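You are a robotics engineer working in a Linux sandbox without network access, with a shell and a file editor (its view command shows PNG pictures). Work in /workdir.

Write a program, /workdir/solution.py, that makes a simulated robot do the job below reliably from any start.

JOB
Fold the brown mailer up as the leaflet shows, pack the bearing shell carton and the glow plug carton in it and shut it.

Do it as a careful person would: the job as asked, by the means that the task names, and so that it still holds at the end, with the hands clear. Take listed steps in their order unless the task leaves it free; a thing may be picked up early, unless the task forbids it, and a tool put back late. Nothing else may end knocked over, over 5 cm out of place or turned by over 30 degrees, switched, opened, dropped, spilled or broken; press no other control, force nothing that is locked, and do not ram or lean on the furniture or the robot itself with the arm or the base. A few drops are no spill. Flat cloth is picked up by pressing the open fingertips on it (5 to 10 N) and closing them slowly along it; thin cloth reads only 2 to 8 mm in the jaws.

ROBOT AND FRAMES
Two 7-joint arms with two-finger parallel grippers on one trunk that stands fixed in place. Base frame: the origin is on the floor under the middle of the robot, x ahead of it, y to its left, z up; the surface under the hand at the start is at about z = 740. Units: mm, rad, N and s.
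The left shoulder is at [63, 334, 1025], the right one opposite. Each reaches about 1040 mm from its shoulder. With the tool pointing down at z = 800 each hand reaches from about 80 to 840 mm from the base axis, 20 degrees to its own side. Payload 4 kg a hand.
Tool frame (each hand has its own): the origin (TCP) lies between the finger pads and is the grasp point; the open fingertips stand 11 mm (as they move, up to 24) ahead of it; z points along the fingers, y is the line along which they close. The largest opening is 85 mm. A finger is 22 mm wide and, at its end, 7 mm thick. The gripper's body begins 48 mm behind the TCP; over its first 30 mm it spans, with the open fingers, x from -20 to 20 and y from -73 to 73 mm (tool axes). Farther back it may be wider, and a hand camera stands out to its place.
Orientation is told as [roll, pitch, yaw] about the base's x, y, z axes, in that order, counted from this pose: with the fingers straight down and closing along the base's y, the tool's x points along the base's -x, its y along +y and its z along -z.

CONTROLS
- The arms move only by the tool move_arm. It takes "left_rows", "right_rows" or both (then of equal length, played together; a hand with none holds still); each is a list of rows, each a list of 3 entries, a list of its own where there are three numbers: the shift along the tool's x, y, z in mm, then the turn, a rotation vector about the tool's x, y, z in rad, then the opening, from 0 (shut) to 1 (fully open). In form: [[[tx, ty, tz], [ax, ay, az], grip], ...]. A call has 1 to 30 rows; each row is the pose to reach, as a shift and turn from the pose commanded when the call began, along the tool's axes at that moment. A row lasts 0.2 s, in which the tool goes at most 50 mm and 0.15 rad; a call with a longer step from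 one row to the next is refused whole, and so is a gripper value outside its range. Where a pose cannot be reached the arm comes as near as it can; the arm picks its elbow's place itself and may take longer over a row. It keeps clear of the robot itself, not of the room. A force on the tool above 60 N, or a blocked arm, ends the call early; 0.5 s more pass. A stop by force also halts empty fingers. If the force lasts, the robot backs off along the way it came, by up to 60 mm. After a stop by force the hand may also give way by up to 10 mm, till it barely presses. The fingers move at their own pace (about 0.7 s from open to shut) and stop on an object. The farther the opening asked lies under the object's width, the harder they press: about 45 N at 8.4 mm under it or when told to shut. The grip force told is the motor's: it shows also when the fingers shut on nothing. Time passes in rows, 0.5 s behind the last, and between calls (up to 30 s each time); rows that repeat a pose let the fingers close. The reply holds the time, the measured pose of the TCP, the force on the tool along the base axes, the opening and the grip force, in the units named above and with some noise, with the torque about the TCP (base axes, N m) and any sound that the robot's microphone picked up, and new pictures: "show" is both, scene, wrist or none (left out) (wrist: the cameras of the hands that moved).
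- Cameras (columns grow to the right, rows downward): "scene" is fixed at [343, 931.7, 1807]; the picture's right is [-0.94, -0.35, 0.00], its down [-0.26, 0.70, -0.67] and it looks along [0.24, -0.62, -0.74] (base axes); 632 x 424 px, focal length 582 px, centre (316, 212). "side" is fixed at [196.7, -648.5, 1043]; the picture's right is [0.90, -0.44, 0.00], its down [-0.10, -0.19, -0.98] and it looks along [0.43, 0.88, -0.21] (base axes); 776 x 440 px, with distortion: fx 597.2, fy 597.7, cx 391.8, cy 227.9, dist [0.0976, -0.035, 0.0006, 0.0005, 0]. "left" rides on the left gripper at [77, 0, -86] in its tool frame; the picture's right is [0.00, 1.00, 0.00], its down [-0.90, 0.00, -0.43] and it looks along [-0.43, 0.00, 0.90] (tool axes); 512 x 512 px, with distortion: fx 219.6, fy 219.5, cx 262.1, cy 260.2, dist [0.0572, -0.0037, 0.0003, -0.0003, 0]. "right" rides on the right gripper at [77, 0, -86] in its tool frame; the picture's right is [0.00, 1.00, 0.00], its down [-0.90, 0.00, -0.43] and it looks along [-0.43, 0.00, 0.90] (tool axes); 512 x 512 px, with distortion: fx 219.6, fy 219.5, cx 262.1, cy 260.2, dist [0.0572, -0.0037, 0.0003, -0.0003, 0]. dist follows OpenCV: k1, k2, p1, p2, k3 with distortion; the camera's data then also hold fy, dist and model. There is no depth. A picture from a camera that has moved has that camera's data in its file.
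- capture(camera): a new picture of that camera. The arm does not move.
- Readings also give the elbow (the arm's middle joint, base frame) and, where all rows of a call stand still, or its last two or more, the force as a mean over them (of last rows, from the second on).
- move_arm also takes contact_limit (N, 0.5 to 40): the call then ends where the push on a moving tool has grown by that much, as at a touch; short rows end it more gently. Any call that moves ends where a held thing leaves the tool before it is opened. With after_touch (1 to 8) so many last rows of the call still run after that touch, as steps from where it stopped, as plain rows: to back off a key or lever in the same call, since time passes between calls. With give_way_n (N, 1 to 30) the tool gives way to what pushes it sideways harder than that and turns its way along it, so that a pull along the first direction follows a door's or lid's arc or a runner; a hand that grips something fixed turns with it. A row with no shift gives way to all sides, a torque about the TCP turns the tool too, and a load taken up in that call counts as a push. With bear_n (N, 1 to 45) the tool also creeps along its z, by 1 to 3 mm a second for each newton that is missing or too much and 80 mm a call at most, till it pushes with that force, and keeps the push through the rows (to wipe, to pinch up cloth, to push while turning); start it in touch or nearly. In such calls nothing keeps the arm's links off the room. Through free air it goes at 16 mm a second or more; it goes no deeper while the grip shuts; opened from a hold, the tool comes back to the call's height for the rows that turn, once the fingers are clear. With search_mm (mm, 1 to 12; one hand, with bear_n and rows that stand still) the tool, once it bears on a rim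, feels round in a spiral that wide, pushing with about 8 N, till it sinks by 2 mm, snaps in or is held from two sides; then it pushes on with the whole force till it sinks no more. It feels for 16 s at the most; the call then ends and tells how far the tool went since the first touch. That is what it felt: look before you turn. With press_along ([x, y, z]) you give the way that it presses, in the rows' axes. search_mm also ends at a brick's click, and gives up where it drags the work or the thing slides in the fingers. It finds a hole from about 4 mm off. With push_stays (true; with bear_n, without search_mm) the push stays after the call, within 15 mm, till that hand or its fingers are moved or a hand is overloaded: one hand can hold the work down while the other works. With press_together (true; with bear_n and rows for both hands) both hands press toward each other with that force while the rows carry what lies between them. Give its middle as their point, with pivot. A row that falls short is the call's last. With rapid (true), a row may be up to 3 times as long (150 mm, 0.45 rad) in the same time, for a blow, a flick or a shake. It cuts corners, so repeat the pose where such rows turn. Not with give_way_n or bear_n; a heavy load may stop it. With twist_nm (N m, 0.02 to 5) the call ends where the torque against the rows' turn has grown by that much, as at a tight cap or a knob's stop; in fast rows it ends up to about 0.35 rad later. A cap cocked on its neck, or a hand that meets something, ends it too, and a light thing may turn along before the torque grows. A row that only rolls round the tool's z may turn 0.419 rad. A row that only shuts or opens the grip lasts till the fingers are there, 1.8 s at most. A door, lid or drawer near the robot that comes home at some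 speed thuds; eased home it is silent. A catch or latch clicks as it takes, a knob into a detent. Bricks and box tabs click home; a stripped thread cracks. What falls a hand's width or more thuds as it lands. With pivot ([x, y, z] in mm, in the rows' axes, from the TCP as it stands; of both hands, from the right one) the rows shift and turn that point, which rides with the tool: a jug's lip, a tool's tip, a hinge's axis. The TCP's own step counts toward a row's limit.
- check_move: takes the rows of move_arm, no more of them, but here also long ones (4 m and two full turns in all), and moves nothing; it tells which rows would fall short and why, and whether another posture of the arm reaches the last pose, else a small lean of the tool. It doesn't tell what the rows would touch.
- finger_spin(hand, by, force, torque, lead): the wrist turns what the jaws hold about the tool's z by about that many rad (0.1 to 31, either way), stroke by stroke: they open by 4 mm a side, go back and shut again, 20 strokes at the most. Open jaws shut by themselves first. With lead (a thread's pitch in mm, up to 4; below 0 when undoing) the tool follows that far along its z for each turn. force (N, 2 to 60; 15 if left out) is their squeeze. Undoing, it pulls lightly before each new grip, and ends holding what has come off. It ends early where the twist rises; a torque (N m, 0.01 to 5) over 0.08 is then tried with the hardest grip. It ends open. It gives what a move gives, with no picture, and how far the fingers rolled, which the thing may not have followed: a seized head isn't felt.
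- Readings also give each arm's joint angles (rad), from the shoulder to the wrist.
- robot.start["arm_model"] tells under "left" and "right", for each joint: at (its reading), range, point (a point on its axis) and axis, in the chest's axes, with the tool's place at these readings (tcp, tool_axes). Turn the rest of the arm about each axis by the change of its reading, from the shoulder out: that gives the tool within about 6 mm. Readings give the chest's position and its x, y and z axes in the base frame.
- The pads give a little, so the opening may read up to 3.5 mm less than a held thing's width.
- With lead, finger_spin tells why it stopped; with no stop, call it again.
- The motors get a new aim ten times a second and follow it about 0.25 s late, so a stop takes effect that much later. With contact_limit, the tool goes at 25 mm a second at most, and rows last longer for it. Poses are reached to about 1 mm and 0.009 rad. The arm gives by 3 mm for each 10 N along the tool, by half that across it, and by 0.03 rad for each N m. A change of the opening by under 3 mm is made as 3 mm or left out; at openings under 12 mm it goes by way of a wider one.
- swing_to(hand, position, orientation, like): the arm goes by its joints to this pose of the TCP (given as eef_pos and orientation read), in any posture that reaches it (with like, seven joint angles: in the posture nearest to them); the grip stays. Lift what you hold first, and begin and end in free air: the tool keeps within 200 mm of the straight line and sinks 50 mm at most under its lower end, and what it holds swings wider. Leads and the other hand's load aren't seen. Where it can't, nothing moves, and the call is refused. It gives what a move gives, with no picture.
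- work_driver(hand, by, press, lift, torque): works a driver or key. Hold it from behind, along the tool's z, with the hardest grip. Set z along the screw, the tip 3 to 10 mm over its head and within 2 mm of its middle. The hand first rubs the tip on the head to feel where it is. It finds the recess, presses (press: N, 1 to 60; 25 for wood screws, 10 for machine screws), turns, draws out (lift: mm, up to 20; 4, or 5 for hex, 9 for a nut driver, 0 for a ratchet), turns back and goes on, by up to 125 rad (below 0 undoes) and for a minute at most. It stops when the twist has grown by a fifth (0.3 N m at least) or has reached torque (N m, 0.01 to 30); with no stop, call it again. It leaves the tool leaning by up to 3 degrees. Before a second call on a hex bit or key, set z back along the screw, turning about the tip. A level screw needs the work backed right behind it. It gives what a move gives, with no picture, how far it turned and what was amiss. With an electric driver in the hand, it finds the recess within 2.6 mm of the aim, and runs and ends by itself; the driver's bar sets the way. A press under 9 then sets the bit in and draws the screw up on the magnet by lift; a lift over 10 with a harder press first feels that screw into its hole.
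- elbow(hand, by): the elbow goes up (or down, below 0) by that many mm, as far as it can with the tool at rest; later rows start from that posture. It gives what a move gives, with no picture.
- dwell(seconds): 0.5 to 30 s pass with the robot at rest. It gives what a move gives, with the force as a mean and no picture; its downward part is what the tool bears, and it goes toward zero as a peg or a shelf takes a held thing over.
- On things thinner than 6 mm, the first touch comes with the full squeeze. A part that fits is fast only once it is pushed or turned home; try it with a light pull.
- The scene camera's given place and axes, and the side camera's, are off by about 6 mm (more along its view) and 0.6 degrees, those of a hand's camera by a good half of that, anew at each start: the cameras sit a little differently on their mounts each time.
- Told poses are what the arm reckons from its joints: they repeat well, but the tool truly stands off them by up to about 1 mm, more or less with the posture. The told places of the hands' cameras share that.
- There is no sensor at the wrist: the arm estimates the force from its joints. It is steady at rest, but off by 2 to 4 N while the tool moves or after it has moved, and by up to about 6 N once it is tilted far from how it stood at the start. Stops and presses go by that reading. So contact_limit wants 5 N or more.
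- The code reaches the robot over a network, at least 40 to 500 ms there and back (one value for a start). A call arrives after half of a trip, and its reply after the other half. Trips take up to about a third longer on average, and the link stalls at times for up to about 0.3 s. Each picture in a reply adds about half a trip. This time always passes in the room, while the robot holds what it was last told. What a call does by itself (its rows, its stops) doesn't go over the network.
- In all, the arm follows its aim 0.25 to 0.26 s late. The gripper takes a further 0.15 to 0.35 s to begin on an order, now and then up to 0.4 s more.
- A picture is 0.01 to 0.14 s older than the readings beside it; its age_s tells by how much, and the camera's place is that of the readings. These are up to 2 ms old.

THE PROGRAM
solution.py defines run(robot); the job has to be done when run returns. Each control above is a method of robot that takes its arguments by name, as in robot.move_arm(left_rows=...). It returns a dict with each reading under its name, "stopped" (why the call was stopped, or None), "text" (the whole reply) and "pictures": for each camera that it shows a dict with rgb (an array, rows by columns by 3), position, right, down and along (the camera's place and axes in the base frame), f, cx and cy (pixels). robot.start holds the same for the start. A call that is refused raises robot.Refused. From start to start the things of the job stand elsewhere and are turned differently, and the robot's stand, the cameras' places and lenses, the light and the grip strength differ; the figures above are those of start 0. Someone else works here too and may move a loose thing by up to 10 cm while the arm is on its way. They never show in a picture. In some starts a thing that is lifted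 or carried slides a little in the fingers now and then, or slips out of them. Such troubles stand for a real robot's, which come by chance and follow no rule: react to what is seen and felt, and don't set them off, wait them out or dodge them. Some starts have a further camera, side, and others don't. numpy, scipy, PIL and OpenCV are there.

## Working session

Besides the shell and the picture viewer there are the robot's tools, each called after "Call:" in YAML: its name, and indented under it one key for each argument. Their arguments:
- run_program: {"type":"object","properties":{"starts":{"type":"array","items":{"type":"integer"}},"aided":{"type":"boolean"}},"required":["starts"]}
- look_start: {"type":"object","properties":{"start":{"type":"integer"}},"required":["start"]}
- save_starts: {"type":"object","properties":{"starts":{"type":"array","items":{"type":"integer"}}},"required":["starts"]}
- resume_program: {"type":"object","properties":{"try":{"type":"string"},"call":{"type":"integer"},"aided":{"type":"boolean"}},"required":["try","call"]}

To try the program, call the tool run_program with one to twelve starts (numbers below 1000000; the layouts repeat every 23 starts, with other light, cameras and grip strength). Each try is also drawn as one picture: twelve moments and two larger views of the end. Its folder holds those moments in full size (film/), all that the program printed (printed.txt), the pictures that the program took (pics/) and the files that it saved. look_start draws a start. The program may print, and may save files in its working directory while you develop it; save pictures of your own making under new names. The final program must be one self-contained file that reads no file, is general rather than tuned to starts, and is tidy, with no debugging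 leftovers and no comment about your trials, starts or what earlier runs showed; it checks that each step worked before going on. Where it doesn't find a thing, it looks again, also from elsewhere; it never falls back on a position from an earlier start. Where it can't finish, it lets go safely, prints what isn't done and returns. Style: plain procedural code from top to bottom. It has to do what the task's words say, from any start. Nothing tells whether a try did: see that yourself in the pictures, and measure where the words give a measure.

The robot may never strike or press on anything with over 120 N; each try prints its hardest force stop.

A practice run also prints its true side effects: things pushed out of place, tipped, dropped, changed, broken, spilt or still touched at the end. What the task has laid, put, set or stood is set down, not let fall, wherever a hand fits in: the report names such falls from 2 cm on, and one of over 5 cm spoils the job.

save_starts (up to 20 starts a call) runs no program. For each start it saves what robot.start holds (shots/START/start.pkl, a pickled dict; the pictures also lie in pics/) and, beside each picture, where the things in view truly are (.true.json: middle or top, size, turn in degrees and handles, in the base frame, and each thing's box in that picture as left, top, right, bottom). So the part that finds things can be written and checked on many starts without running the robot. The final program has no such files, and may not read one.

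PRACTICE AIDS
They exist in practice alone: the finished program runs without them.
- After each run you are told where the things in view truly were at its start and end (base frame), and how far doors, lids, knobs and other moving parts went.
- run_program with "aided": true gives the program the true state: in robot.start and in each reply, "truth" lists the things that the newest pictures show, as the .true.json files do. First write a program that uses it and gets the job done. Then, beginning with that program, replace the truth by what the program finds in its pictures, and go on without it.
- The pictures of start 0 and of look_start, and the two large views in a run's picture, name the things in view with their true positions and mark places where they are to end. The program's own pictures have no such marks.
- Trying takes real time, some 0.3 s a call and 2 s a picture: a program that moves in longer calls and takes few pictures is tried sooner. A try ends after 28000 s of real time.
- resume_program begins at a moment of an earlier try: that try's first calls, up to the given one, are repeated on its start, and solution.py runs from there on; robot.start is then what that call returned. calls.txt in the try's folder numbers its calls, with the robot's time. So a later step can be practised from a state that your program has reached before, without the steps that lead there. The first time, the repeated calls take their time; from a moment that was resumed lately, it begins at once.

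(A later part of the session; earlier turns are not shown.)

```bash
cd /workdir && ls src dev && cat mk lg
```

```text
dev:
cam.py
e1.py
e10.py
e11.py
e12.py
e13.py
e14.py
e15.py
e16.py
e2.py
e3.py
e4.py
e5.py
e6.py
e7.py
e8.py
e9.py
fitik.py
lib0.py
mont.py
o1.py
o2.py
off.py
ops.py
ops2.py
outl.py
outl2.py
top.py
x.py

src:
a_motion.py
b_mailer.py
#!/bin/bash
cd /workdir; cat src/a_motion.py dev/x.py "$@" > solution.py && python -m py_compile solution.py && echo ok
#!/bin/bash
# lg run from to
python - "$@" <<'P'
import sys,re,glob
f=sorted(glob.glob(f'/workdir/runs/{sys.argv[1]}*/log.txt'))[0]; a=int(sys.argv[2]); b=int(sys.argv[3]); on=False; out=''
for l in open(f):
    l=l.rstrip()
    if l.startswith('#'):
        n=int(l[1:].split()[0]); on=a<=n<=b and 'capture' not in l
        if on:
            l=re.sub(r"'press_along': \[[^\]]*\]|'like': \[[^\]]*\]|move_arm |t=\S+ |['{}]|_rows|the force on the tool changed.*",'',l); out+='\n'+l[:150]
    elif on: out+=' '+(l.strip() if len(sys.argv)>4 else re.sub(r' q \[.*','',l.strip()))
print(out)
P
```

```bash
cd /workdir && cat src/a_motion.py
```

```text
import math

import cv2
import numpy as np
from scipy.optimize import least_squares
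from scipy.spatial.transform import Rotation

UP = np.array([0.0, 0.0, 1.0])
EX, EY = np.array([1.0, 0.0, 0.0]), np.array([0.0, 1.0, 0.0])
TOOL_DOWN = np.diag([-1.0, 1.0, -1.0])
WRIST = 309.0                        # wrist centre behind the TCP
SIDE = {'left': 1, 'right': -1}
HAND = {1: 'left', -1: 'right'}

state = {}                           # the robot, its last readings and what is known of the scene


class Trouble(Exception):
    """A step could not be done."""


# ---------------------------------------------------------------- geometry

def unit(v):
    v = np.asarray(v, float)
    return v / np.linalg.norm(v)


def turn(axis, degrees):
    return Rotation.from_rotvec(unit(axis) * math.radians(degrees)).as_matrix()


def sind(degrees):
    return math.sin(math.radians(degrees))


def cosd(degrees):
    return math.cos(math.radians(degrees))


def axes(fingers, camera):
    """Tool axes with the fingers along one direction and the camera side toward another."""
    z = unit(fingers)
    y = unit(np.cross(z, camera))
    return np.column_stack([np.cross(y, z), y, z])


def reach_of_tips(grip):
    """How far the fingertips stand ahead of the TCP at this opening."""
    return math.sqrt(57.5 ** 2 - (42.5 * grip - 5.5) ** 2) - 33.0


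def between(start, keys, step=45.0, swing=0.14):
    """Evenly spaced poses from start through the key poses."""
    poses = []
    for end in keys:
        spin = Rotation.from_matrix(start[1].T @ end[1]).as_rotvec()
        n = max(1, math.ceil(max(np.linalg.norm(end[0] - start[0]) / step, np.linalg.norm(spin) / swing)))
        for k in range(1, n + 1):
            poses.append((start[0] + (end[0] - start[0]) * k / n,
                          start[1] @ Rotation.from_rotvec(spin * k / n).as_matrix()))
        start = end
    return poses


def shifted(pose, by):
    return pose[0] + np.asarray(by, float), pose[1]


# ---------------------------------------------------------------- arm postures

def chain(hand, q):
    """Tool place, tool axes, joint points and joint axes for a batch of joint angles."""
    model = state['robot'].start['arm_model'][hand]
    R = np.tile(np.eye(3), (len(q), 1, 1))
    t = np.tile(np.array(state['robot'].start['chest position'], float), (len(q), 1))
    points, hinges = [], []
    for j in range(7):
        axis, point = unit(model['axis'][j]), np.array(model['point'][j])
        points.append(R @ point + t)
        hinges.append(R @ axis)
        R = R @ Rotation.from_rotvec(np.outer(q[:, j] - model['at'][j], axis)).as_matrix()
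        t = points[-1] - R @ point
    return (R @ np.array(model['tcp']) + t, R @ np.array(model['tool_axes']).T,
            np.stack(points, 1), np.stack(hinges, 1))


def follow(hand, q, pose, rounds, free=np.ones(7)):
    """Least-motion joint steps toward a pose, as the arm takes them."""
    for _ in range(rounds):
        tcp, R, points, hinges = chain(hand, q)
        error = np.hstack([(pose[0] - tcp) / 400, Rotation.from_matrix(pose[1] @ R.transpose(0, 2, 1)).as_rotvec()])
        Jt = np.concatenate([np.cross(hinges, tcp[:, None] - points) / 400, hinges], 2) * free[:, None]
        step = (Jt @ np.linalg.solve(Jt.transpose(0, 2, 1) @ Jt + 1e-4 * np.eye(6), error[..., None]))[..., 0]
        q = q + step * np.minimum(1, 0.35 / (np.abs(step).max(1, keepdims=True) + 1e-9))
    return q, np.linalg.norm(error, axis=1) * 400, points


def along_links(points):
    """Points along upper arm, forearm and wrist."""
    k = np.linspace(0, 1, 6)[:, None]
    return np.concatenate([points[:, None, a] * (1 - k) + points[:, None, b] * k
                           for a, b in ((1, 3), (3, 5), (5, 6))], 1)


def rate_postures(hand, q, poses):
    """The least leeway (about rad) that each starting posture keeps along the poses, and how far in its elbow is."""
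    low, high = np.array(state['robot'].start['arm_model'][hand]['range']).T
    other = HAND[-SIDE[hand]]
    other_links = along_links(chain(other, np.array([state['last'][other + '_joint angles']]))[2])[0]
    leeway = np.full(len(q), 0.5)
    inward = np.zeros(len(q))
    for pose in poses:
        q, error, points = follow(hand, q, pose, 3)
        links = along_links(points)
        apart = np.linalg.norm(links[:, :, None] - other_links, axis=3).min((1, 2))
        leeway = np.min([leeway, np.minimum(q - low, high - q).min(1), 0.6 - error / 3,
                         np.abs(q[:, 5]) + 0.15, (apart - 110) / 200, (points[:, 3, 2] - 980) / 200,
                         (np.hypot(links[..., 0] + 20, links[..., 1]).min(1) - 100) / 200], 0)
        inward += -SIDE[hand] * points[:, 3, 1] / len(poses)
    return leeway, inward


def postures_for(hand, pose):
    """Joint angles that reach the pose, with various elbows and both ways of the wrist."""
    seeds = np.array([[-0.4 * elbow, 0.5, elbow, 1.4, roll, bend, spin]
                      for elbow in np.linspace(-1.2, 1.2, 13)
                      for roll, bend in ((0, 1.2), (3, -1.2), (1.5, 1), (-1.5, 1), (1.5, -1), (-1.5, -1))
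                      for spin in (0, 3)])
    q, error, _ = follow(hand, seeds, pose, 40, np.array([1.0, 1, 0, 1, 1, 1, 1]))
    q = (q[error < 1] + math.pi) % (2 * math.pi) - math.pi
    return q[np.unique(q.round(1), axis=0, return_index=True)[1]]


def rest_pose(hand, R):
    """Where a hand waits and changes its posture: high up on its own side."""
    return np.array([400.0, 300.0 * SIDE[hand], 1400.0]) + WRIST * R[:, 2], R


# ---------------------------------------------------------------- moving

def keep(reply):
    state['last'] = reply
    return reply


def pose_of(hand):
    last = state['last']
    return (np.array(last[hand + '_eef_pos'], float),
            Rotation.from_euler('xyz', last[hand + '_orientation']).as_matrix() @ TOOL_DOWN)


def force_on(hand):
    return np.array(state['last'][hand + '_force'], float)


def wait(seconds):
    return keep(state['robot'].dwell(seconds=seconds))


def play_hands(paths, loaded=False, **how):
    """Run equally long lists of poses as rows. Returns whether an arm was stopped.

    Rows count from the pose last commanded. In free air that is taken to be the measured one; an arm that
    is loaded stands off it, so there the last aim is used."""
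    for first in range(0, len(next(iter(paths.values()))), 30):
        rows = {}
        for hand, poses in paths.items():
            p, R = state[hand + ' aim'] if loaded or first else pose_of(hand)
            rows[hand + '_rows'] = []
            for pose in poses[first:first + 30]:
                state[hand + ' aim'] = pose[:2]
                if len(pose) > 2:
                    state[hand + ' grip'] = float(pose[2])
                rows[hand + '_rows'].append([(R.T @ (pose[0] - p)).tolist(),
                                             Rotation.from_matrix(R.T @ pose[1]).as_rotvec().tolist(),
                                             state[hand + ' grip']])
        if keep(state['robot'].move_arm(**rows, **how))['stopped']:
            for hand in paths:
                state[hand + ' aim'] = pose_of(hand)
            return True
    return False


def play(hand, poses, grip=None, **how):
    if grip is not None:
        state[hand + ' grip'] = grip
    return play_hands({hand: poses}, **how)


def move(hand, keys, grip=None, step=40.0, swing=0.11, **how):
    start = state[hand + ' aim'] if how.get('loaded') else pose_of(hand)
    return play(hand, between(start, keys, step, swing), grip, **how)


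def set_grip(hand, grip):
    play(hand, [state[hand + ' aim']] * 5, grip, loaded=True)


def take_posture(hand, keys, grip):
    """From the rest pose, take the posture that suits these key poses best and go to the first."""
    rest = rest_pose(hand, keys[0][1])
    q = postures_for(hand, rest)
    leeway, inward = rate_postures(hand, q, between(rest, keys, 30, 0.1))
    rating = leeway - inward / 4000
    state['rating'] = leeway[rating.argmax()]
    keep(state['robot'].swing_to(hand=hand, position=rest[0].tolist(), like=q[rating.argmax()].tolist(),
                                 orientation=Rotation.from_matrix(rest[1] @ TOOL_DOWN).as_euler('xyz').tolist()))
    move(hand, keys[:1], grip)


def go_to_rest(hand, via=()):
    move(hand, list(via))
    move(hand, [rest_pose(hand, pose_of(hand)[1])])
```

```bash
cd /workdir && cat src/b_mailer.py dev/x.py dev/ops.py dev/ops2.py dev/e15.py dev/e16.py
```

```text
# ---------------------------------------------------------------- the mailer
# Its own frame: X toward the lid, Y to the left, z up from the table. Outlines are those of the flat blank.

def both_halves(half):
    return [(x, -y) for x, y in half[::-1]] + half


def panel_table():
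    """name: (parent, a point on its crease, the crease's axis, outline); parents come first."""
    panels = {'base': (None, (0, 0), EX, both_halves([(64, 103), (-64, 103)])),
              'front': ('base', (-64, 0), EY, both_halves([(-64, 99.5), (-132, 99.5), (-132, 10), (-125, 7), (-122, 1)])),
              'back': ('base', (64, 0), -EY, both_halves([(132, 99.5), (64, 99.5)])),
              'lid': ('back', (132, 0), -EY, both_halves([(255, 91.5), (132, 91.5)])),
              'flap': ('lid', (255, 0), -EY, both_halves([(314, 62), (312, 73), (304, 83), (291, 86.5), (255, 86.5)]))}
    for s in (1, -1):
        ear = [(67, 99.5), (128, 99.5), (126, 134), (113.5, 158), (71, 158), (67, 154)]
        for name, parent, y, outline in (
                ('front ear', 'front', 99.5, [(-x, y) for x, y in ear]),
                ('back ear', 'back', 99.5, ear),
                ('outer', 'base', 103, [(-64, 103), (64, 103), (64, 171), (-64, 171)]),
                ('top', ('outer', s), 171, [(-59, 171), (59, 171), (59, 178), (-59, 178)]),
                ('inner', ('top', s), 178, [(-59, 178), (59, 178), (56, 243), (-56, 243)]),
                ('wing', 'lid', 91.5, [(136, 91.5), (248, 91.5), (229, 148), (188, 148), (168, 137), (152, 124),
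                                       (142, 112), (137.5, 100)])):
            panels[name, s] = (parent, (0, s * y), s * EX, [(x, s * y) for x, y in outline])
    return panels


PANELS = panel_table()


def fold(angles):
    """For each panel the rotation and shift that take the flat blank to the folded one."""
    placed = {None: (np.eye(3), np.zeros(3))}
    for name, (parent, point, axis, _) in PANELS.items():
        R, t = placed[parent]
        bent, point = turn(axis, angles.get(name, 0.0)), np.array([*point, 1.5])
        placed[name] = (R @ bent, R @ (point - bent @ point) + t)
    return placed

# ---------------------------------------------------------------- experiment aids
LOG=open('log.txt','w'); T={}; CNT=[0]
def log(*a): print(*a,file=LOG,flush=True)
STD=('t:','left_','right_','chest ','left joints allow','right joints allow')
class Spy:
    def __init__(s,r): s.r=r; s.start=r.start; s.Refused=r.Refused; s.note(r.start,'start',{'hand':'both'}); CNT[0]=0
    def note(s,r,n,k):
        CNT[0]+=1
        for t in r.get('truth') or []: t['seen']=CNT[0]; T[t['name'].replace('brown mailer ','')]=t
        hs=[h for h in('left','right') if h+'_rows' in k or k.get('hand') in(h,'both') or n=='dwell']
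        txt='|'.join(l for l in r['text'].split('\n') if not l.startswith(STD))[:260]
        log(f"#{CNT[0]} {n} t={r.get('t')}",{a:(len(b) if 'rows' in a else np.round(b,2).tolist() if isinstance(b,list) else b) for a,b in k.items() if a not in('position','orientation')},txt)
        if 'out of reach' in txt or 'ound' in txt: print('!',CNT[0],txt[:170])
        for h in hs:
            if 't' in r:
                p=np.array(r[h+'_eef_pos']); R=Rotation.from_euler('xyz',r[h+'_orientation']).as_matrix()@TOOL_DOWN
                tp=p+R[:,2]*reach_of_tips(min(1,r[h+'_finger_gap']/85)); f=np.array(r[h+'_force'])
                if 'box' in state: tp=state['box'][1].T@(tp-state['box'][0]); f=state['box'][1].T@f
                log('    ',h[0],'tip',tp.round(1).tolist(),'F',f.round(1).tolist(),'gap',r[h+'_finger_gap'],'q',np.round(r[h+'_joint angles'],2).tolist())
        return r
    def __getattr__(s,n):
        f=getattr(s.r,n)
        return lambda **k: s.note(f(**k),n,k)
def begin(robot,box=None):
    state['robot']=Spy(robot); state['last']=robot.start
    for h in SIDE: state[h+' grip']=min(1,robot.start[h+'_finger_gap']/85) if robot.start[h+'_finger_gap']>6 else 0; state[h+' aim']=pose_of(h)
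    if box: state['box']=(np.array([box[0],box[1],740.]),turn(UP,box[2]))
PIV={'front wall':(-64,0),'back wall':(64,0),'left outer wall':(0,103),'right outer wall':(0,-103)}
def snap(*cams):
    n=CNT[0]
    for c in cams or ('scene',):
        if c in state['robot'].start.get('pictures',{}) or c!='side': state['robot'].capture(camera=c)
    return {k:t for k,t in T.items() if t['seen']>n}
def true_box(*cams):
    t=snap(*cams); m=t.get('brown mailer',T['brown mailer']); c=np.array(m['centre'][:2]); a=m['yaw']+90
    state['box']=(np.array([c[0],c[1],740.]),turn(UP,a)); return c.tolist(),a,m['tilt']
def short(k): return ''.join(w[0] for w in k.split())
def angs(*cams):
    t=snap(*cams); m=t.get('brown mailer')
    return ' '.join(f"{short(k)}={v['now']:.0f}" for k,v in sorted(t.items()) if 'now' in v and abs(v['now'])>1.5)+(f" | {m['centre']} {m['yaw']+90} {m['tilt']}" if m else '')
def W(p): return state['box'][0]+state['box'][1]@np.asarray(p,float)
def D(v): return state['box'][1]@np.asarray(v,float)
def M(p): return state['box'][1].T@(p-state['box'][0])
def tips(p,fingers,camera,grip=0,at=(0,0)):
    R=state['box'][1]@axes(fingers,camera)
    return W(p)-R@[at[0],at[1],reach_of_tips(grip)],R
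def press(hand,pose,n,drag=(0,0,0)):
    move(hand,[shifted(pose,10*UP)])
    move(hand,[shifted(pose,-8*UP)],step=5,contact_limit=6)
    f0=force_on(hand); how=dict(bear_n=n+f0[2],push_stays=True,press_along=(pose[1].T@-UP).tolist())
    play(hand,[pose_of(hand)]*7,**how)
    for k in range(3):
        miss=D(drag)+force_on(hand)-f0; miss[2]=0
        if np.linalg.norm(miss)<2.5: break
        p=pose_of(hand); play(hand,[shifted(p,miss/2*k/4) for k in (1,2,3,4,4)],**how)
def lift(hand,by=30): move(hand,[shifted(pose_of(hand),by*UP)])

def hold(hand,p,fingers,camera,grip=1,n=40,drag=(0,0,0)):
    z=unit(fingers); R=axes(z,camera)
    at=(-11*np.sign(R[2,0]) if abs(R[2,0])>.05 else 0,0)
    k=tips([p[0],p[1],3],z,camera,grip,at)
    take_posture(hand,[shifted(k,200*UP),k],grip); log('rating',state['rating'])
    press(hand,k,n,drag)
def pry(hand,edge,inward,r,n,end,camera,then=(),gap=8,stride=10):
    inward=unit(inward); edge=np.array(edge,float); s=np.sign(np.dot(camera,inward))
    k=tips(edge-gap*inward,-UP,camera,0,(11*s,0))
    take_posture(hand,[shifted(k,200*UP),k]+list(then),0); log('rating',state['rating'])
    move(hand,[shifted(k,10*UP)])
    move(hand,[shifted(k,-8*UP)],step=5,contact_limit=6)
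    n-=force_on(hand)@D(inward)
    move(hand,[shifted(pose_of(hand),.5*UP+D(inward)*(gap+8))],step=3,contact_limit=7)
    R=pose_of(hand)[1]
    play(hand,[pose_of(hand)]*4,bear_n=n,press_along=(R.T@D(inward)).tolist())
    log('edge at',M(pose_of(hand)[0])+11*inward)
    for a in range(0,end,stride):
        b=a+stride; p=pose_of(hand)[0]
        play(hand,[(p+D(inward)*r*(cosd(a)-cosd(t))+UP*r*(sind(t)-sind(a)),R) for t in np.linspace(a,b,8 if a==0 else 4)[1:]],
             bear_n=n,press_along=(R.T@(D(inward)*cosd(b)-UP*sind(b))).tolist())
def front_at(th,lean,r=45,Y=-25):
    p=[-64-r*cosd(th)-1.5*sind(th),Y,1.5+r*sind(th)-1.5*cosd(th)]
    return tips(p,[sind(lean),0,-cosd(lean)],-EX,0,(-11,0))
def front_wall(over=143,a=25,b=20):
    hold('left',(20,-15),[-sind(a),0,-cosd(a)],EX,drag=-11*EX)
    sweep=[tips([-100,-25,56],-UP,-EX,0,(-11,0)),tips([-80,-25,56],-UP,-EX,0,(-11,0)),front_at(90,5,50)]+[front_at(t,min(b,5+(t-90)/2)) for t in np.linspace(100,over,6)]
    pry('right',[-132,-25,0],EX,68,20,50,-EX,sweep)
    print('pried',angs('scene','side'))
    move("right",sweep,step=8); wait(6)
    print('over',angs('scene','side'))
    move('right',sweep[-2:2:-1]+[tips([-100,-25,50],-UP,-EX,0,(-11,0))],step=10)
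    lift('right',150); go_to_rest('right'); lift('left',25); lift('left',200); go_to_rest('left')
    print('rest',angs('scene','side'))
def rolled(pose,s,deg,Y=160):
    """lift side s"""
    Q=turn(D(EX),s*deg); o=W([0,-s*Y,0]); return o+Q@(pose[0]-o),Q@pose[1]
def front_grasp(s,ang=86,lean=10,Y=45,r=30):
    along=np.array([-cosd(ang),0,sind(ang)])
    u=cosd(lean)*along+sind(lean)*s*EY
    return tips(np.array([-64,s*Y,1.5])+r*along,-u,s*EY,0)
def back_off(k,d): return shifted(k,-d*k[1][:,2])
def take_front(s,ang=86,then=()):
    hand=HAND[s]; k=front_grasp(s,ang)
    take_posture(hand,[shifted(back_off(k,60),150*UP),back_off(k,60),k]+list(then),.5); log('rating',state['rating'])
    move(hand,[back_off(k,60)]); move(hand,[k],step=15); set_grip(hand,0)
def wing_grasp(back,lid,bend=25,gamma=10,X=62,w=12,sink=0):
    """directions (deg above +X) of back wall, lid; wing bend"""
    d=lambda a: np.array([cosd(a),0,sind(a)])
    L=d(lid); N=d(lid+90); Wd=cosd(bend)*EY+sind(bend)*N
    p=np.array([64,92,1.5-sink])+68*d(back)+X*L+w*Wd
    return tips(p,-(sind(gamma)*L+cosd(gamma)*Wd),L,0)
def back_wall(roll=11,over=154):
    g=front_grasp(-1)
    move('right',[rolled(g,1,roll)],loaded=True,step=6,swing=.03)
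    k=rolled(wing_grasp(0,0),1,roll,125)
    at=lambda t: wing_grasp(t,np.interp(t,[0,30,90,110],[0,42,105,114]),np.interp(t,[45,100],[25,0]),sink=np.interp(t,[100,145],[0,7]))
    a=shifted(k,D([5,60,20]))
    take_posture('left',[shifted(a,D([-40,0,100])),a,k]+[at(t) for t in np.linspace(30,over,9)],.6); log('rating',state['rating'])
    move('left',[a]); move('left',[k],step=12); set_grip('left',0)
    print('took',angs('scene','side'),state['last']['left_finger_gap'])
    ts=np.linspace(0,1,16)[1:]
    play_hands({'right':[rolled(g,1,roll*(1-t)) for t in ts],'left':[rolled(wing_grasp(30*t,42*t),1,roll*(1-t),125) for t in ts]},loaded=True)
    ts=np.linspace(30,over,31)[1:]
    play_hands({'right':[front_grasp(-1,np.interp(t,[90,125],[86,70])) for t in ts],'left':[at(t) for t in ts]},loaded=True)
    print(angs('scene','side'),force_on('left'),force_on('right'))
    wait(6); print('held',angs('scene','side'),force_on('left'),force_on('right'))
    move('left',[wing_grasp(125,112,0),wing_grasp(100,113,0),wing_grasp(84,116,0)],loaded=True,step=8,swing=.06); wait(3)
    print('lid',angs('scene','side'),force_on('left'),force_on('right'))
    move('left',[wing_grasp(88,90,0)],loaded=True,step=8,swing=.06)
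    move('right',[front_grasp(-1,88)],loaded=True,swing=.05)
    set_grip('left',.4); move('left',[back_off(pose_of('left'),55)],step=20)
    print('rest',angs('scene','side'))
    lift('left',150); go_to_rest('left')
def ear_at(e,s,psi,r=46,z=24):
    d=np.array([-e*sind(psi),s*cosd(psi),0]); n=np.array([e*cosd(psi),s*sind(psi),0])
    u=unit([np.interp(psi,[60,140],[0,-.36]) if e>0 else .1,s*.62,.76])
    half=1.5+np.abs(n@axes(-u,s*EY))@[11,7,0]
    return tips(np.array([e*64,s*99.5,z])+r*d+half*n,-u,s*EY,0)
def ears(s,first=True):
    hand=HAND[s]
    for e,over in ((1,152),(-1,146)):
        ks=[shifted(ear_at(e,s,0),D([e*38,0,0]))]+[ear_at(e,s,p) for p in np.linspace(0,over,12)]
        above=shifted(ks[0],D([0,s*100,130]))
        if e>0: take_posture(hand,[above]+ks+[ear_at(-1,s,0),ear_at(-1,s,146)],0); log('rating',state['rating'])
        move(hand,[above,ks[0]]); move(hand,ks[1:],step=12); wait(5)
        print('ear',e,angs('scene','side'),force_on(hand))
        move(hand,[ear_at(e,s,p) for p in (125,100,80)]+[shifted(ear_at(e,s,80),D([0,s*30,10])),shifted(ear_at(e,s,80),D([0,s*120,130]))],step=20)
        print('rest',angs('scene','side'))
    go_to_rest(hand)
def drag_to(x,y,a):
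    old=state['box']; state['box']=(np.array([x,y,740.]),turn(UP,a)); g=front_grasp(-1); new=state['box']; state['box']=old
    then=[g,(new[0]+turn(D(EX),11)@(g[0]-new[0]),turn(D(EX),11)@g[1]),g]
    state['box']=new; then+=[front_grasp(-1,70),g]; state['box']=old
    take_front(-1,86,then)
    state['box']=new; move('right',[g],loaded=True,step=10,swing=.04)
def side_at(s,Y,z,lean,w,off,X=-10):
    grip=w/85; p,R=tips([X,s*Y,z],[0,-s*sind(lean),-cosd(lean)],-EX,grip,(0,-s*(w/2+off)))
    return p,R,grip
def side_path(s):
    raise_=[side_at(s,103+122*cosd(a),1.5+122*sind(a),np.interp(a,[20,90],[45,30]),np.interp(a,[30,85],[0,55]),7) for a in np.linspace(0,102,35)]
    over=[]
    for e in np.linspace(35,180,40):
        r=np.interp(e,[35,90,180],[48,44,45]); lean=np.interp(e,[70,160],[30,0])
        Y=103-7*sind(e/2)-r*sind(e)+1.5*cosd(e); z=69.5+7*cosd(e/2)+r*cosd(e)+1.5*sind(e); off=np.interp(e,[50,70],[7,0])
        gap=np.interp(e,[60,110,160],[14,3,.5])
        w=min(62,(104.5+gap-Y)/cosd(lean)-off) if e>55 else 55
        over.append(side_at(s,Y,z,lean,w,off))
    return raise_,over
def side(s,g,roll=10):
    hand=HAND[s]; other=HAND[-s]; raise_,over=side_path(s)
    k=rolled(side_at(s,103+122,-26,45-(-roll),0,7),s,roll); a=shifted(k,D([0,s*45,10]))
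    take_posture(hand,[shifted(a,150*UP),a,k]+[p[:2] for p in raise_[6::6]+over[::6]],0); log('rating',state['rating'])
    move(other,[rolled(g,s,roll)],loaded=True,step=6,swing=.03)
    move(hand,[a]); move(hand,[k],step=12)
    print('hook',angs('scene','side'))
    move(hand,[raise_[8][:2]],step=10)
    move(other,[g],loaded=True,step=6,swing=.03)
    print('down',angs('scene','side'))
    for part in (raise_[9:22],raise_[22:],over[:8],over[8:16],over[16:24],over[24:32],over[32:]):
        play(hand,part); print(angs('scene','side'),force_on(hand),force_on(other),state['last'][hand+'_finger_gap'])
    set_grip(hand,0); print('pinched',angs('scene','side'),state['last'][hand+'_finger_gap'])
    set_grip(hand,.4); lift(hand,120); print('rest',angs('scene','side')); go_to_rest(hand)
def run(robot):
    begin(robot,(440,55,0)); state['right aim']=front_grasp(-1,86)
    back_wall()
    ears(1)
    side(1,front_grasp(-1,88))
def run(robot):
    begin(robot,(440,55,0)); state['right aim']=front_grasp(-1,88); h='left'
    def say(t): print(t,angs('scene','side'),M(pose_of(h)[0]).round(1),force_on(h),state['last'][h+'_finger_gap'],state['last'][h+'_gripper_force'])
    say('start')
    set_grip(h,.18); wait(1); say('loose')
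    set_grip(h,.1); wait(1); say('light')
    for k in range(4):
        move(h,[shifted(state[h+' aim'],-3.5*UP)],loaded=True,step=1.5); say('down')
    set_grip(h,.4); say('open')
```

Call:
resume_program:
  try: "030_start14"
  call: 103
  aided: true

```text
start 14: the program ran to its end; ended at 244 s after 17 calls; force stops 0; side effects: spares front is still touched; spares left inner is still touched; picture: runs/031_start14/film.png
truly, at the start (base frame, mm): brown mailer middle [458.0, 59.0, 741.0], turned -81.0 degrees; bearing shell carton middle [620.0, -166.0, 750.0], turned -162.0 degrees; brown mailer inside top [462.0, 60.0, 743.0], turned -81.0 degrees; glow plug carton middle [434.0, 416.0, 751.0], turned 26.0 degrees; brown mailer right inner wall middle [490.0, -150.0, 741.0], turned to 0.0 degrees (shut 90.0, open 0.0); brown mailer right wall top middle [484.0, -114.0, 741.0], turned to 0.0 degrees (shut 90.0, open 0.0); brown mailer right outer wall middle [479.0, -77.0, 741.0], turned to 0.0 degrees (shut 90.0, open 0.0); brown mailer right back ear middle [573.0, -54.0, 741.0], turned to 0.0 degrees (shut 90.0, open 0.0); brown mailer right front ear middle [382.0, -83.0, 741.0], turned to -0.0 degrees (shut 90.0, open 0.0); brown mailer left inner wall middle [427.0, 268.0, 741.0], turned to 0.0 degrees (shut 90.0, open 0.0); brown mailer left wall top middle [432.0, 232.0, 741.0], turned to 0.0 degrees (shut 90.0, open 0.0); brown mailer left outer wall middle [438.0, 195.0, 741.0], turned to 0.0 degrees (shut 90.0, open 0.0); brown mailer left back ear middle [535.0, 201.0, 741.0], turned to 0.0 degrees (shut 90.0, open 0.0); brown mailer right lid wing middle [669.0, -28.0, 741.0], turned to 0.0 degrees (shut 90.0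, open 0.0); brown mailer left front ear middle [344.0, 172.0, 741.0], turned to -0.0 degrees (shut 90.0, open 0.0); brown mailer back wall middle [556.0, 74.0, 741.0], turned to -0.0 degrees (shut 90.0, open 0.0)
truly, at the end (base frame, mm): brown mailer middle [441.0, 55.0, 742.0], turned -90.0 degrees; bearing shell carton middle [620.0, -166.0, 750.0], turned -162.0 degrees; brown mailer inside top [445.0, 56.0, 743.0], turned -90.0 degrees; glow plug carton middle [434.0, 416.0, 751.0], turned 26.0 degrees; brown mailer left outer wall middle [441.0, 159.0, 776.0], turned to 89.5 degrees (shut 90.0, open 0.0); brown mailer left inner wall middle [441.0, 146.0, 781.0], turned to 111.3 degrees (shut 90.0, open 0.0); brown mailer left front ear middle [404.0, 156.0, 776.0], turned to 89.5 degrees (shut 90.0, open 0.0); brown mailer left wall top middle [441.0, 156.0, 812.0], turned to 54.8 degrees (shut 90.0, open 0.0); brown mailer left back ear middle [480.0, 156.0, 778.0], turned to 89.5 degrees (shut 90.0, open 0.0); brown mailer front wall middle [376.0, 55.0, 776.0], turned to 87.8 degrees (shut 90.0, open 0.0); brown mailer right front ear middle [370.0, -73.0, 774.0], turned to -11.2 degrees (shut 90.0, open 0.0); brown mailer right outer wall middle [441.0, -82.0, 742.0], turned to 0.6 degrees (shut 90.0, open 0.0); brown mailer back wall middle [509.0, 56.0, 775.0], turned to 82.8 degrees (shut 90.0, open 0.0); brown mailer left lid wing middle [515.0, 173.0, 872.0], turned to 8.4 degrees (shut 90.0, open 0.0); brown mailer right wall top middle [441.0, -119.0, 742.0], turned to 1.2 degrees (shut 90.0, open 0.0); brown mailer right back ear middle [515.0, -73.0, 773.0], turned to -10.6 degrees (shut 90.0, open 0.0)
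truly, parts that move: brown mailer right inner wall turns from 90 (shut) to 0 (open) degrees: 0 at the start, 0 to 2.1 on the way, 1.9 at the end; brown mailer right wall top turns from 90 (shut) to 0 (open) degrees: 0 at the start, 0 to 2.5 on the way, 1.2 at the end; brown mailer right outer wall turns from 90 (shut) to 0 (open) degrees: 0 at the start, -0.5 to 5.3 on the way, 0.6 at the end; brown mailer right back ear turns from 90 (shut) to 0 (open) degrees: 0 at the start, -12.5 to 4 on the way, -10.6 at the end; brown mailer right front ear turns from 90 (shut) to 0 (open) degrees: -0 at the start, -11.3 to -0 on the way, -11.2 at the end; brown mailer left inner wall turns from 90 (shut) to 0 (open) degrees: 0 at the start, 0 to 122.1 on the way, 111.3 at the end; brown mailer left wall top turns from 90 (shut) to 0 (open) degrees: 0 at the start, 0 to 66.9 on the way, 54.8 at the end; brown mailer left outer wall turns from 90 (shut) to 0 (open) degrees: 0 at the start, 0 to 90.4 on the way, 89.5 at the end
start bw=82 fw=88 lbe=90 lfe=90 liw=122 llw=8 low=90 lwt=57 l=2 rfe=-11 | [441.0, 55.0, 742.0] 0.0 0 [ -9.7 100.4  50.2] [ 2.4 -2.3  8.6] 9.3 37.7
loose bw=82 fw=88 lbe=90 lfe=90 liw=119 llw=8 low=90 lwt=55 l=2 rfe=-11 | [441.0, 56.0, 742.0] 0.0 0 [-10.  100.1  50.1] [ 1.1 -3.5  0.9] 15.4 0.8
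light bw=83 fw=88 lbe=90 lfe=90 liw=120 llw=8 low=90 lwt=60 l=2 rfe=-11 | [441.0, 55.0, 742.0] 0.0 0 [-10.  100.2  49.9] [ 1.4 -1.6  1.2] 9.6 3.3
down bw=83 fw=88 lbe=90 lfe=90 liw=119 llw=8 low=90 lwt=60 l=2 rfe=-11 | [441.0, 55.0, 742.0] 0.0 0 [ -9.8 100.4  46.3] [ 0.2 -1.1  1.6] 9.3 3.1
down bw=83 fw=88 lbe=90 lfe=90 liw=119 llw=8 low=90 lwt=61 l=2 rfe=-11 | [441.0, 55.0, 742.0] 0.0 0 [ -9.4 100.   44.8] [-0.5 -0.1  6.2] 9.3 3.0
down bw=83 fw=88 lbe=90 lfe=90 liw=119 llw=8 low=90 lwt=61 l=2 rfe=-11 | [441.0, 55.0, 742.0] 0.0 0 [ -9.  100.2  41.5] [0.2 0.  7. ] 9.3 3.3
down bw=83 fw=88 lbe=90 lfe=90 liw=119 llw=8 low=90 lwt=61 rbe=-11 rfe=-11 | [441.0, 55.0, 742.0] 0.0 0 [ -9.1 100.1  37.7] [0.7 0.6 6.6] 9.3 3.6
open bw=83 fw=88 lbe=90 lfe=90 liw=111 llw=8 low=90 lwt=55 rbe=-11 rfe=-11 | [441.0, 55.0, 742.0] 0.0 0 [-9.2 99.9 37.7] [ 0.3 -0.9  2.7] 33.9 0.5
```

```bash
cd /workdir && cat runs/030_start14/printed.txt | cut -c1-200; ./lg 030 1 200 | tail -25 | cut -c1-260; ls runs/031_start14 runs/031_start14/pics | head -40
```

```text
took fw=84 lfe=-11 llw=25 rbe=4 rfe=-11 riw=2 row=5 rwt=2 | [442.0, 52.0, 771.0] 0.0 11 2.9
bw=142 fw=70 lbe=-8 lfe=-11 l=-20 rfe=-11 | [439.0, 55.0, 742.0] 0.0 0 [ 3.4  4.8 26. ] [-2.9 -0.4 -2.8]
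held bw=149 fw=70 lbe=-30 lfe=-11 l=-31 rfe=-11 | [439.0, 55.0, 742.0] 0.0 0 [ 1.8  3.6 16.2] [-2.6 -1.6 -2. ]
lid bw=91 fw=70 lbe=-12 lfe=-11 l=23 rfe=-11 | [444.0, 55.0, 743.0] -1.0 0 [-4.2 -0.2 -0.4] [ 1.8  2.  -0.7]
rest bw=85 fw=88 lbe=-12 llw=6 l=2 rbe=-12 rfe=-11 | [442.0, 55.0, 742.0] 0.0 0
ear 1 bw=79 fw=88 lbe=144 lfe=-11 llw=8 l=2 rfe=-11 | [442.0, 55.0, 742.0] 0.0 0 [-0.3  2.3  1.2]
rest bw=78 fw=88 lfe=-11 llw=8 l=2 rbe=-12 rfe=-11 | [441.0, 55.0, 742.0] 0.0 0
ear -1 bw=78 fw=88 lbe=84 lfe=144 llw=8 rbe=-12 rfe=-11 | [441.0, 55.0, 742.0] 0.0 0 [ 1.6  0.9 -1.3]
rest bw=78 fw=88 lfe=83 llw=8 l=2 rbe=-12 rfe=-11 | [441.0, 55.0, 742.0] 0.0 0
hook bw=78 fw=86 lbe=84 lfe=83 l=2 rbe=-11 rfe=-11 row=5 rwt=2 | [441.0, 52.0, 768.0] 0.0 10
down bw=78 fw=88 lbe=84 lfe=83 liw=7 llw=8 low=22 lwt=8 rbe=-11 rfe=-11 | [442.0, 55.0, 742.0] 0.0 0
bw=78 fw=88 lbe=84 lfe=86 liw=7 llw=8 low=59 lwt=7 rbe=-11 rfe=-11 | [441.0, 55.0, 742.0] 0.0 0 [ 1.   2.1 -0.7] [-0.2 -0.8 -1.2] 32.3
bw=78 fw=88 lbe=91 lfe=90 liw=12 llw=8 low=90 lwt=14 l=2 rfe=-11 | [441.0, 54.0, 742.0] 0.0 0 [1.2 3.  0.4] [-0.7 -1.7 -1.4] 54.4
bw=78 fw=88 lbe=93 lfe=90 liw=12 llw=8 low=90 lwt=44 l=2 rfe=-11 | [441.0, 54.0, 742.0] 0.0 0 [0.6 2.2 0.5] [-0.6 -2.9 -1.3] 61.4
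bw=79 fw=88 lbe=98 lfe=90 liw=17 llw=8 low=90 lwt=68 l=2 rfe=-11 | [441.0, 55.0, 742.0] 0.0 0 [0.1 1.2 3. ] [-0.2 -1.4 -3.3] 62.1
bw=80 fw=88 lbe=94 lfe=90 liw=58 llw=8 low=90 lwt=61 l=2 rfe=-11 | [441.0, 54.0, 742.0] 0.0 0 [-0.2  0.5  3.2] [-1.2 -0.5 -1. ] 50.9
bw=80 fw=88 lbe=89 lfe=90 liw=91 llw=8 low=89 lwt=56 l=2 rfe=-11 | [441.0, 55.0, 742.0] 0.0 0 [-0.5 -0.1  6.9] [-0.4  0.1 -2.1] 32.6
bw=81 fw=88 lbe=90 lfe=90 liw=116 llw=8 low=90 lwt=57 l=2 rfe=-11 | [441.0, 55.0, 742.0] 0.0 0 [ 0.9 -3.8  8.4] [-0.3  1.7 -2.2] 14.1
pinched bw=82 fw=88 lbe=90 lfe=90 liw=120 llw=8 low=90 lwt=60 l=2 rfe=-11 | [441.0, 55.0, 742.0] 0.0 0 9.3
rest bw=82 fw=88 lbe=84 lfe=85 liw=68 llw=8 low=51 lwt=34 l=2 rfe=-11 | [441.0, 55.0, 742.0] 0.0 0
#27 dwell seconds: 5 l tip [35.5, 63.4, 23.9] F [-0.3, 2.3, 1.2] gap 0.0 r tip [-64.0, -45.4, 31.4] F [-0.4, -1.2, -0.4] gap 2.9
#29 left: 16 l tip [20.9, 237.6, 155.2] F [0.3, -0.8, 0.0] gap 0.0
#31 left: 9 l tip [-111.6, 144.9, 23.7] F [0.2, 1.0, 1.2] gap 0.0
#32 left: 16 l tip [-28.6, 68.1, 24.1] F [1.5, 1.1, -1.7] gap 0.0
#33 dwell seconds: 5 l tip [-28.5, 68.5, 24.2] F [1.6, 0.9, -1.3] gap 0.0 r tip [-64.2, -45.3, 31.4] F [-0.3, -0.8, -1.2] gap 2.9
#35 left: 13 l tip [-21.5, 236.9, 153.8] F [-0.3, 0.7, -0.3] gap 0.0
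#37 left: 9 l tip [-73.0, 37.1, 402.9] F [-0.7, 1.2, -0.4] gap 0.0
#38 swing_to hand: left,  l tip [-39.9, 9.1, 424.3] F [0.7, 1.7, 0.2] gap 0.0
#39 left: 9 l tip [-9.9, 273.2, 194.8] F [-0.2, -0.3, 0.6] gap 0.0 rating 0.3472417370992622
#40 right: 6 r tip [-64.8, -52.8, 51.3] F [-0.9, -0.7, -3.0] gap 2.9
#41 left: 4 l tip [-10.9, 273.8, 46.5] F [0.2, 1.4, 1.5] gap 0.0
#42 left: 4 l tip [-10.0, 228.4, 36.2] F [0.5, 1.8, 1.1] gap 0.0
#44 left: 2 l tip [-9.0, 219.6, 46.0] F [-0.5, 1.9, -0.3] gap 0.0
#45 right: 6 r tip [-64.2, -45.0, 31.9] F [-0.9, -2.0, 0.0] gap 2.9
#47 left: 13 l tip [-9.7, 178.2, 97.1] F [1.0, 2.1, -0.7] gap 32.3
#49 left: 13 l tip [-10.5, 107.2, 103.7] F [1.2, 3.0, 0.4] gap 54.4
#51 left: 8 l tip [-9.7, 89.1, 82.5] F [0.6, 2.2, 0.5] gap 61.4
#53 left: 8 l tip [-10.2, 82.1, 63.6] F [0.1, 1.2, 3.0] gap 62.1
#55 left: 8 l tip [-10.2, 83.0, 45.6] F [-0.2, 0.5, 3.2] gap 50.9
#57 left: 8 l tip [-9.0, 88.7, 34.3] F [-0.5, -0.1, 6.9] gap 32.6
#59 left: 8 l tip [-9.9, 98.2, 24.9] F [0.9, -3.8, 8.4] gap 14.1
#61 left: 5 l tip [-9.9, 100.3, 24.6] F [-0.6, -2.1, 8.7] gap 9.3
#63 left: 5 l tip [-9.9, 100.1, 25.9] F [0.8, -2.3, 1.4] gap 33.9
#64 left: 3 l tip [-10.5, 100.8, 143.2] F [0.5, 0.2, -0.9] gap 33.9
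#66 left: 6 l tip [-40.7, 242.4, 328.4] F [1.2, 0.1, 0.8] gap 33.9
runs/031_start14:
calls.txt
film
film.png
log.txt
pics
printed.txt
solution.py

runs/031_start14/pics:
134_scene.json
134_scene.png
137_scene.json
137_scene.png
140_scene.json
140_scene.png
142_scene.json
142_scene.png
144_scene.json
144_scene.png
146_scene.json
146_scene.png
148_scene.json
148_scene.png
150_scene.json
150_scene.png
```

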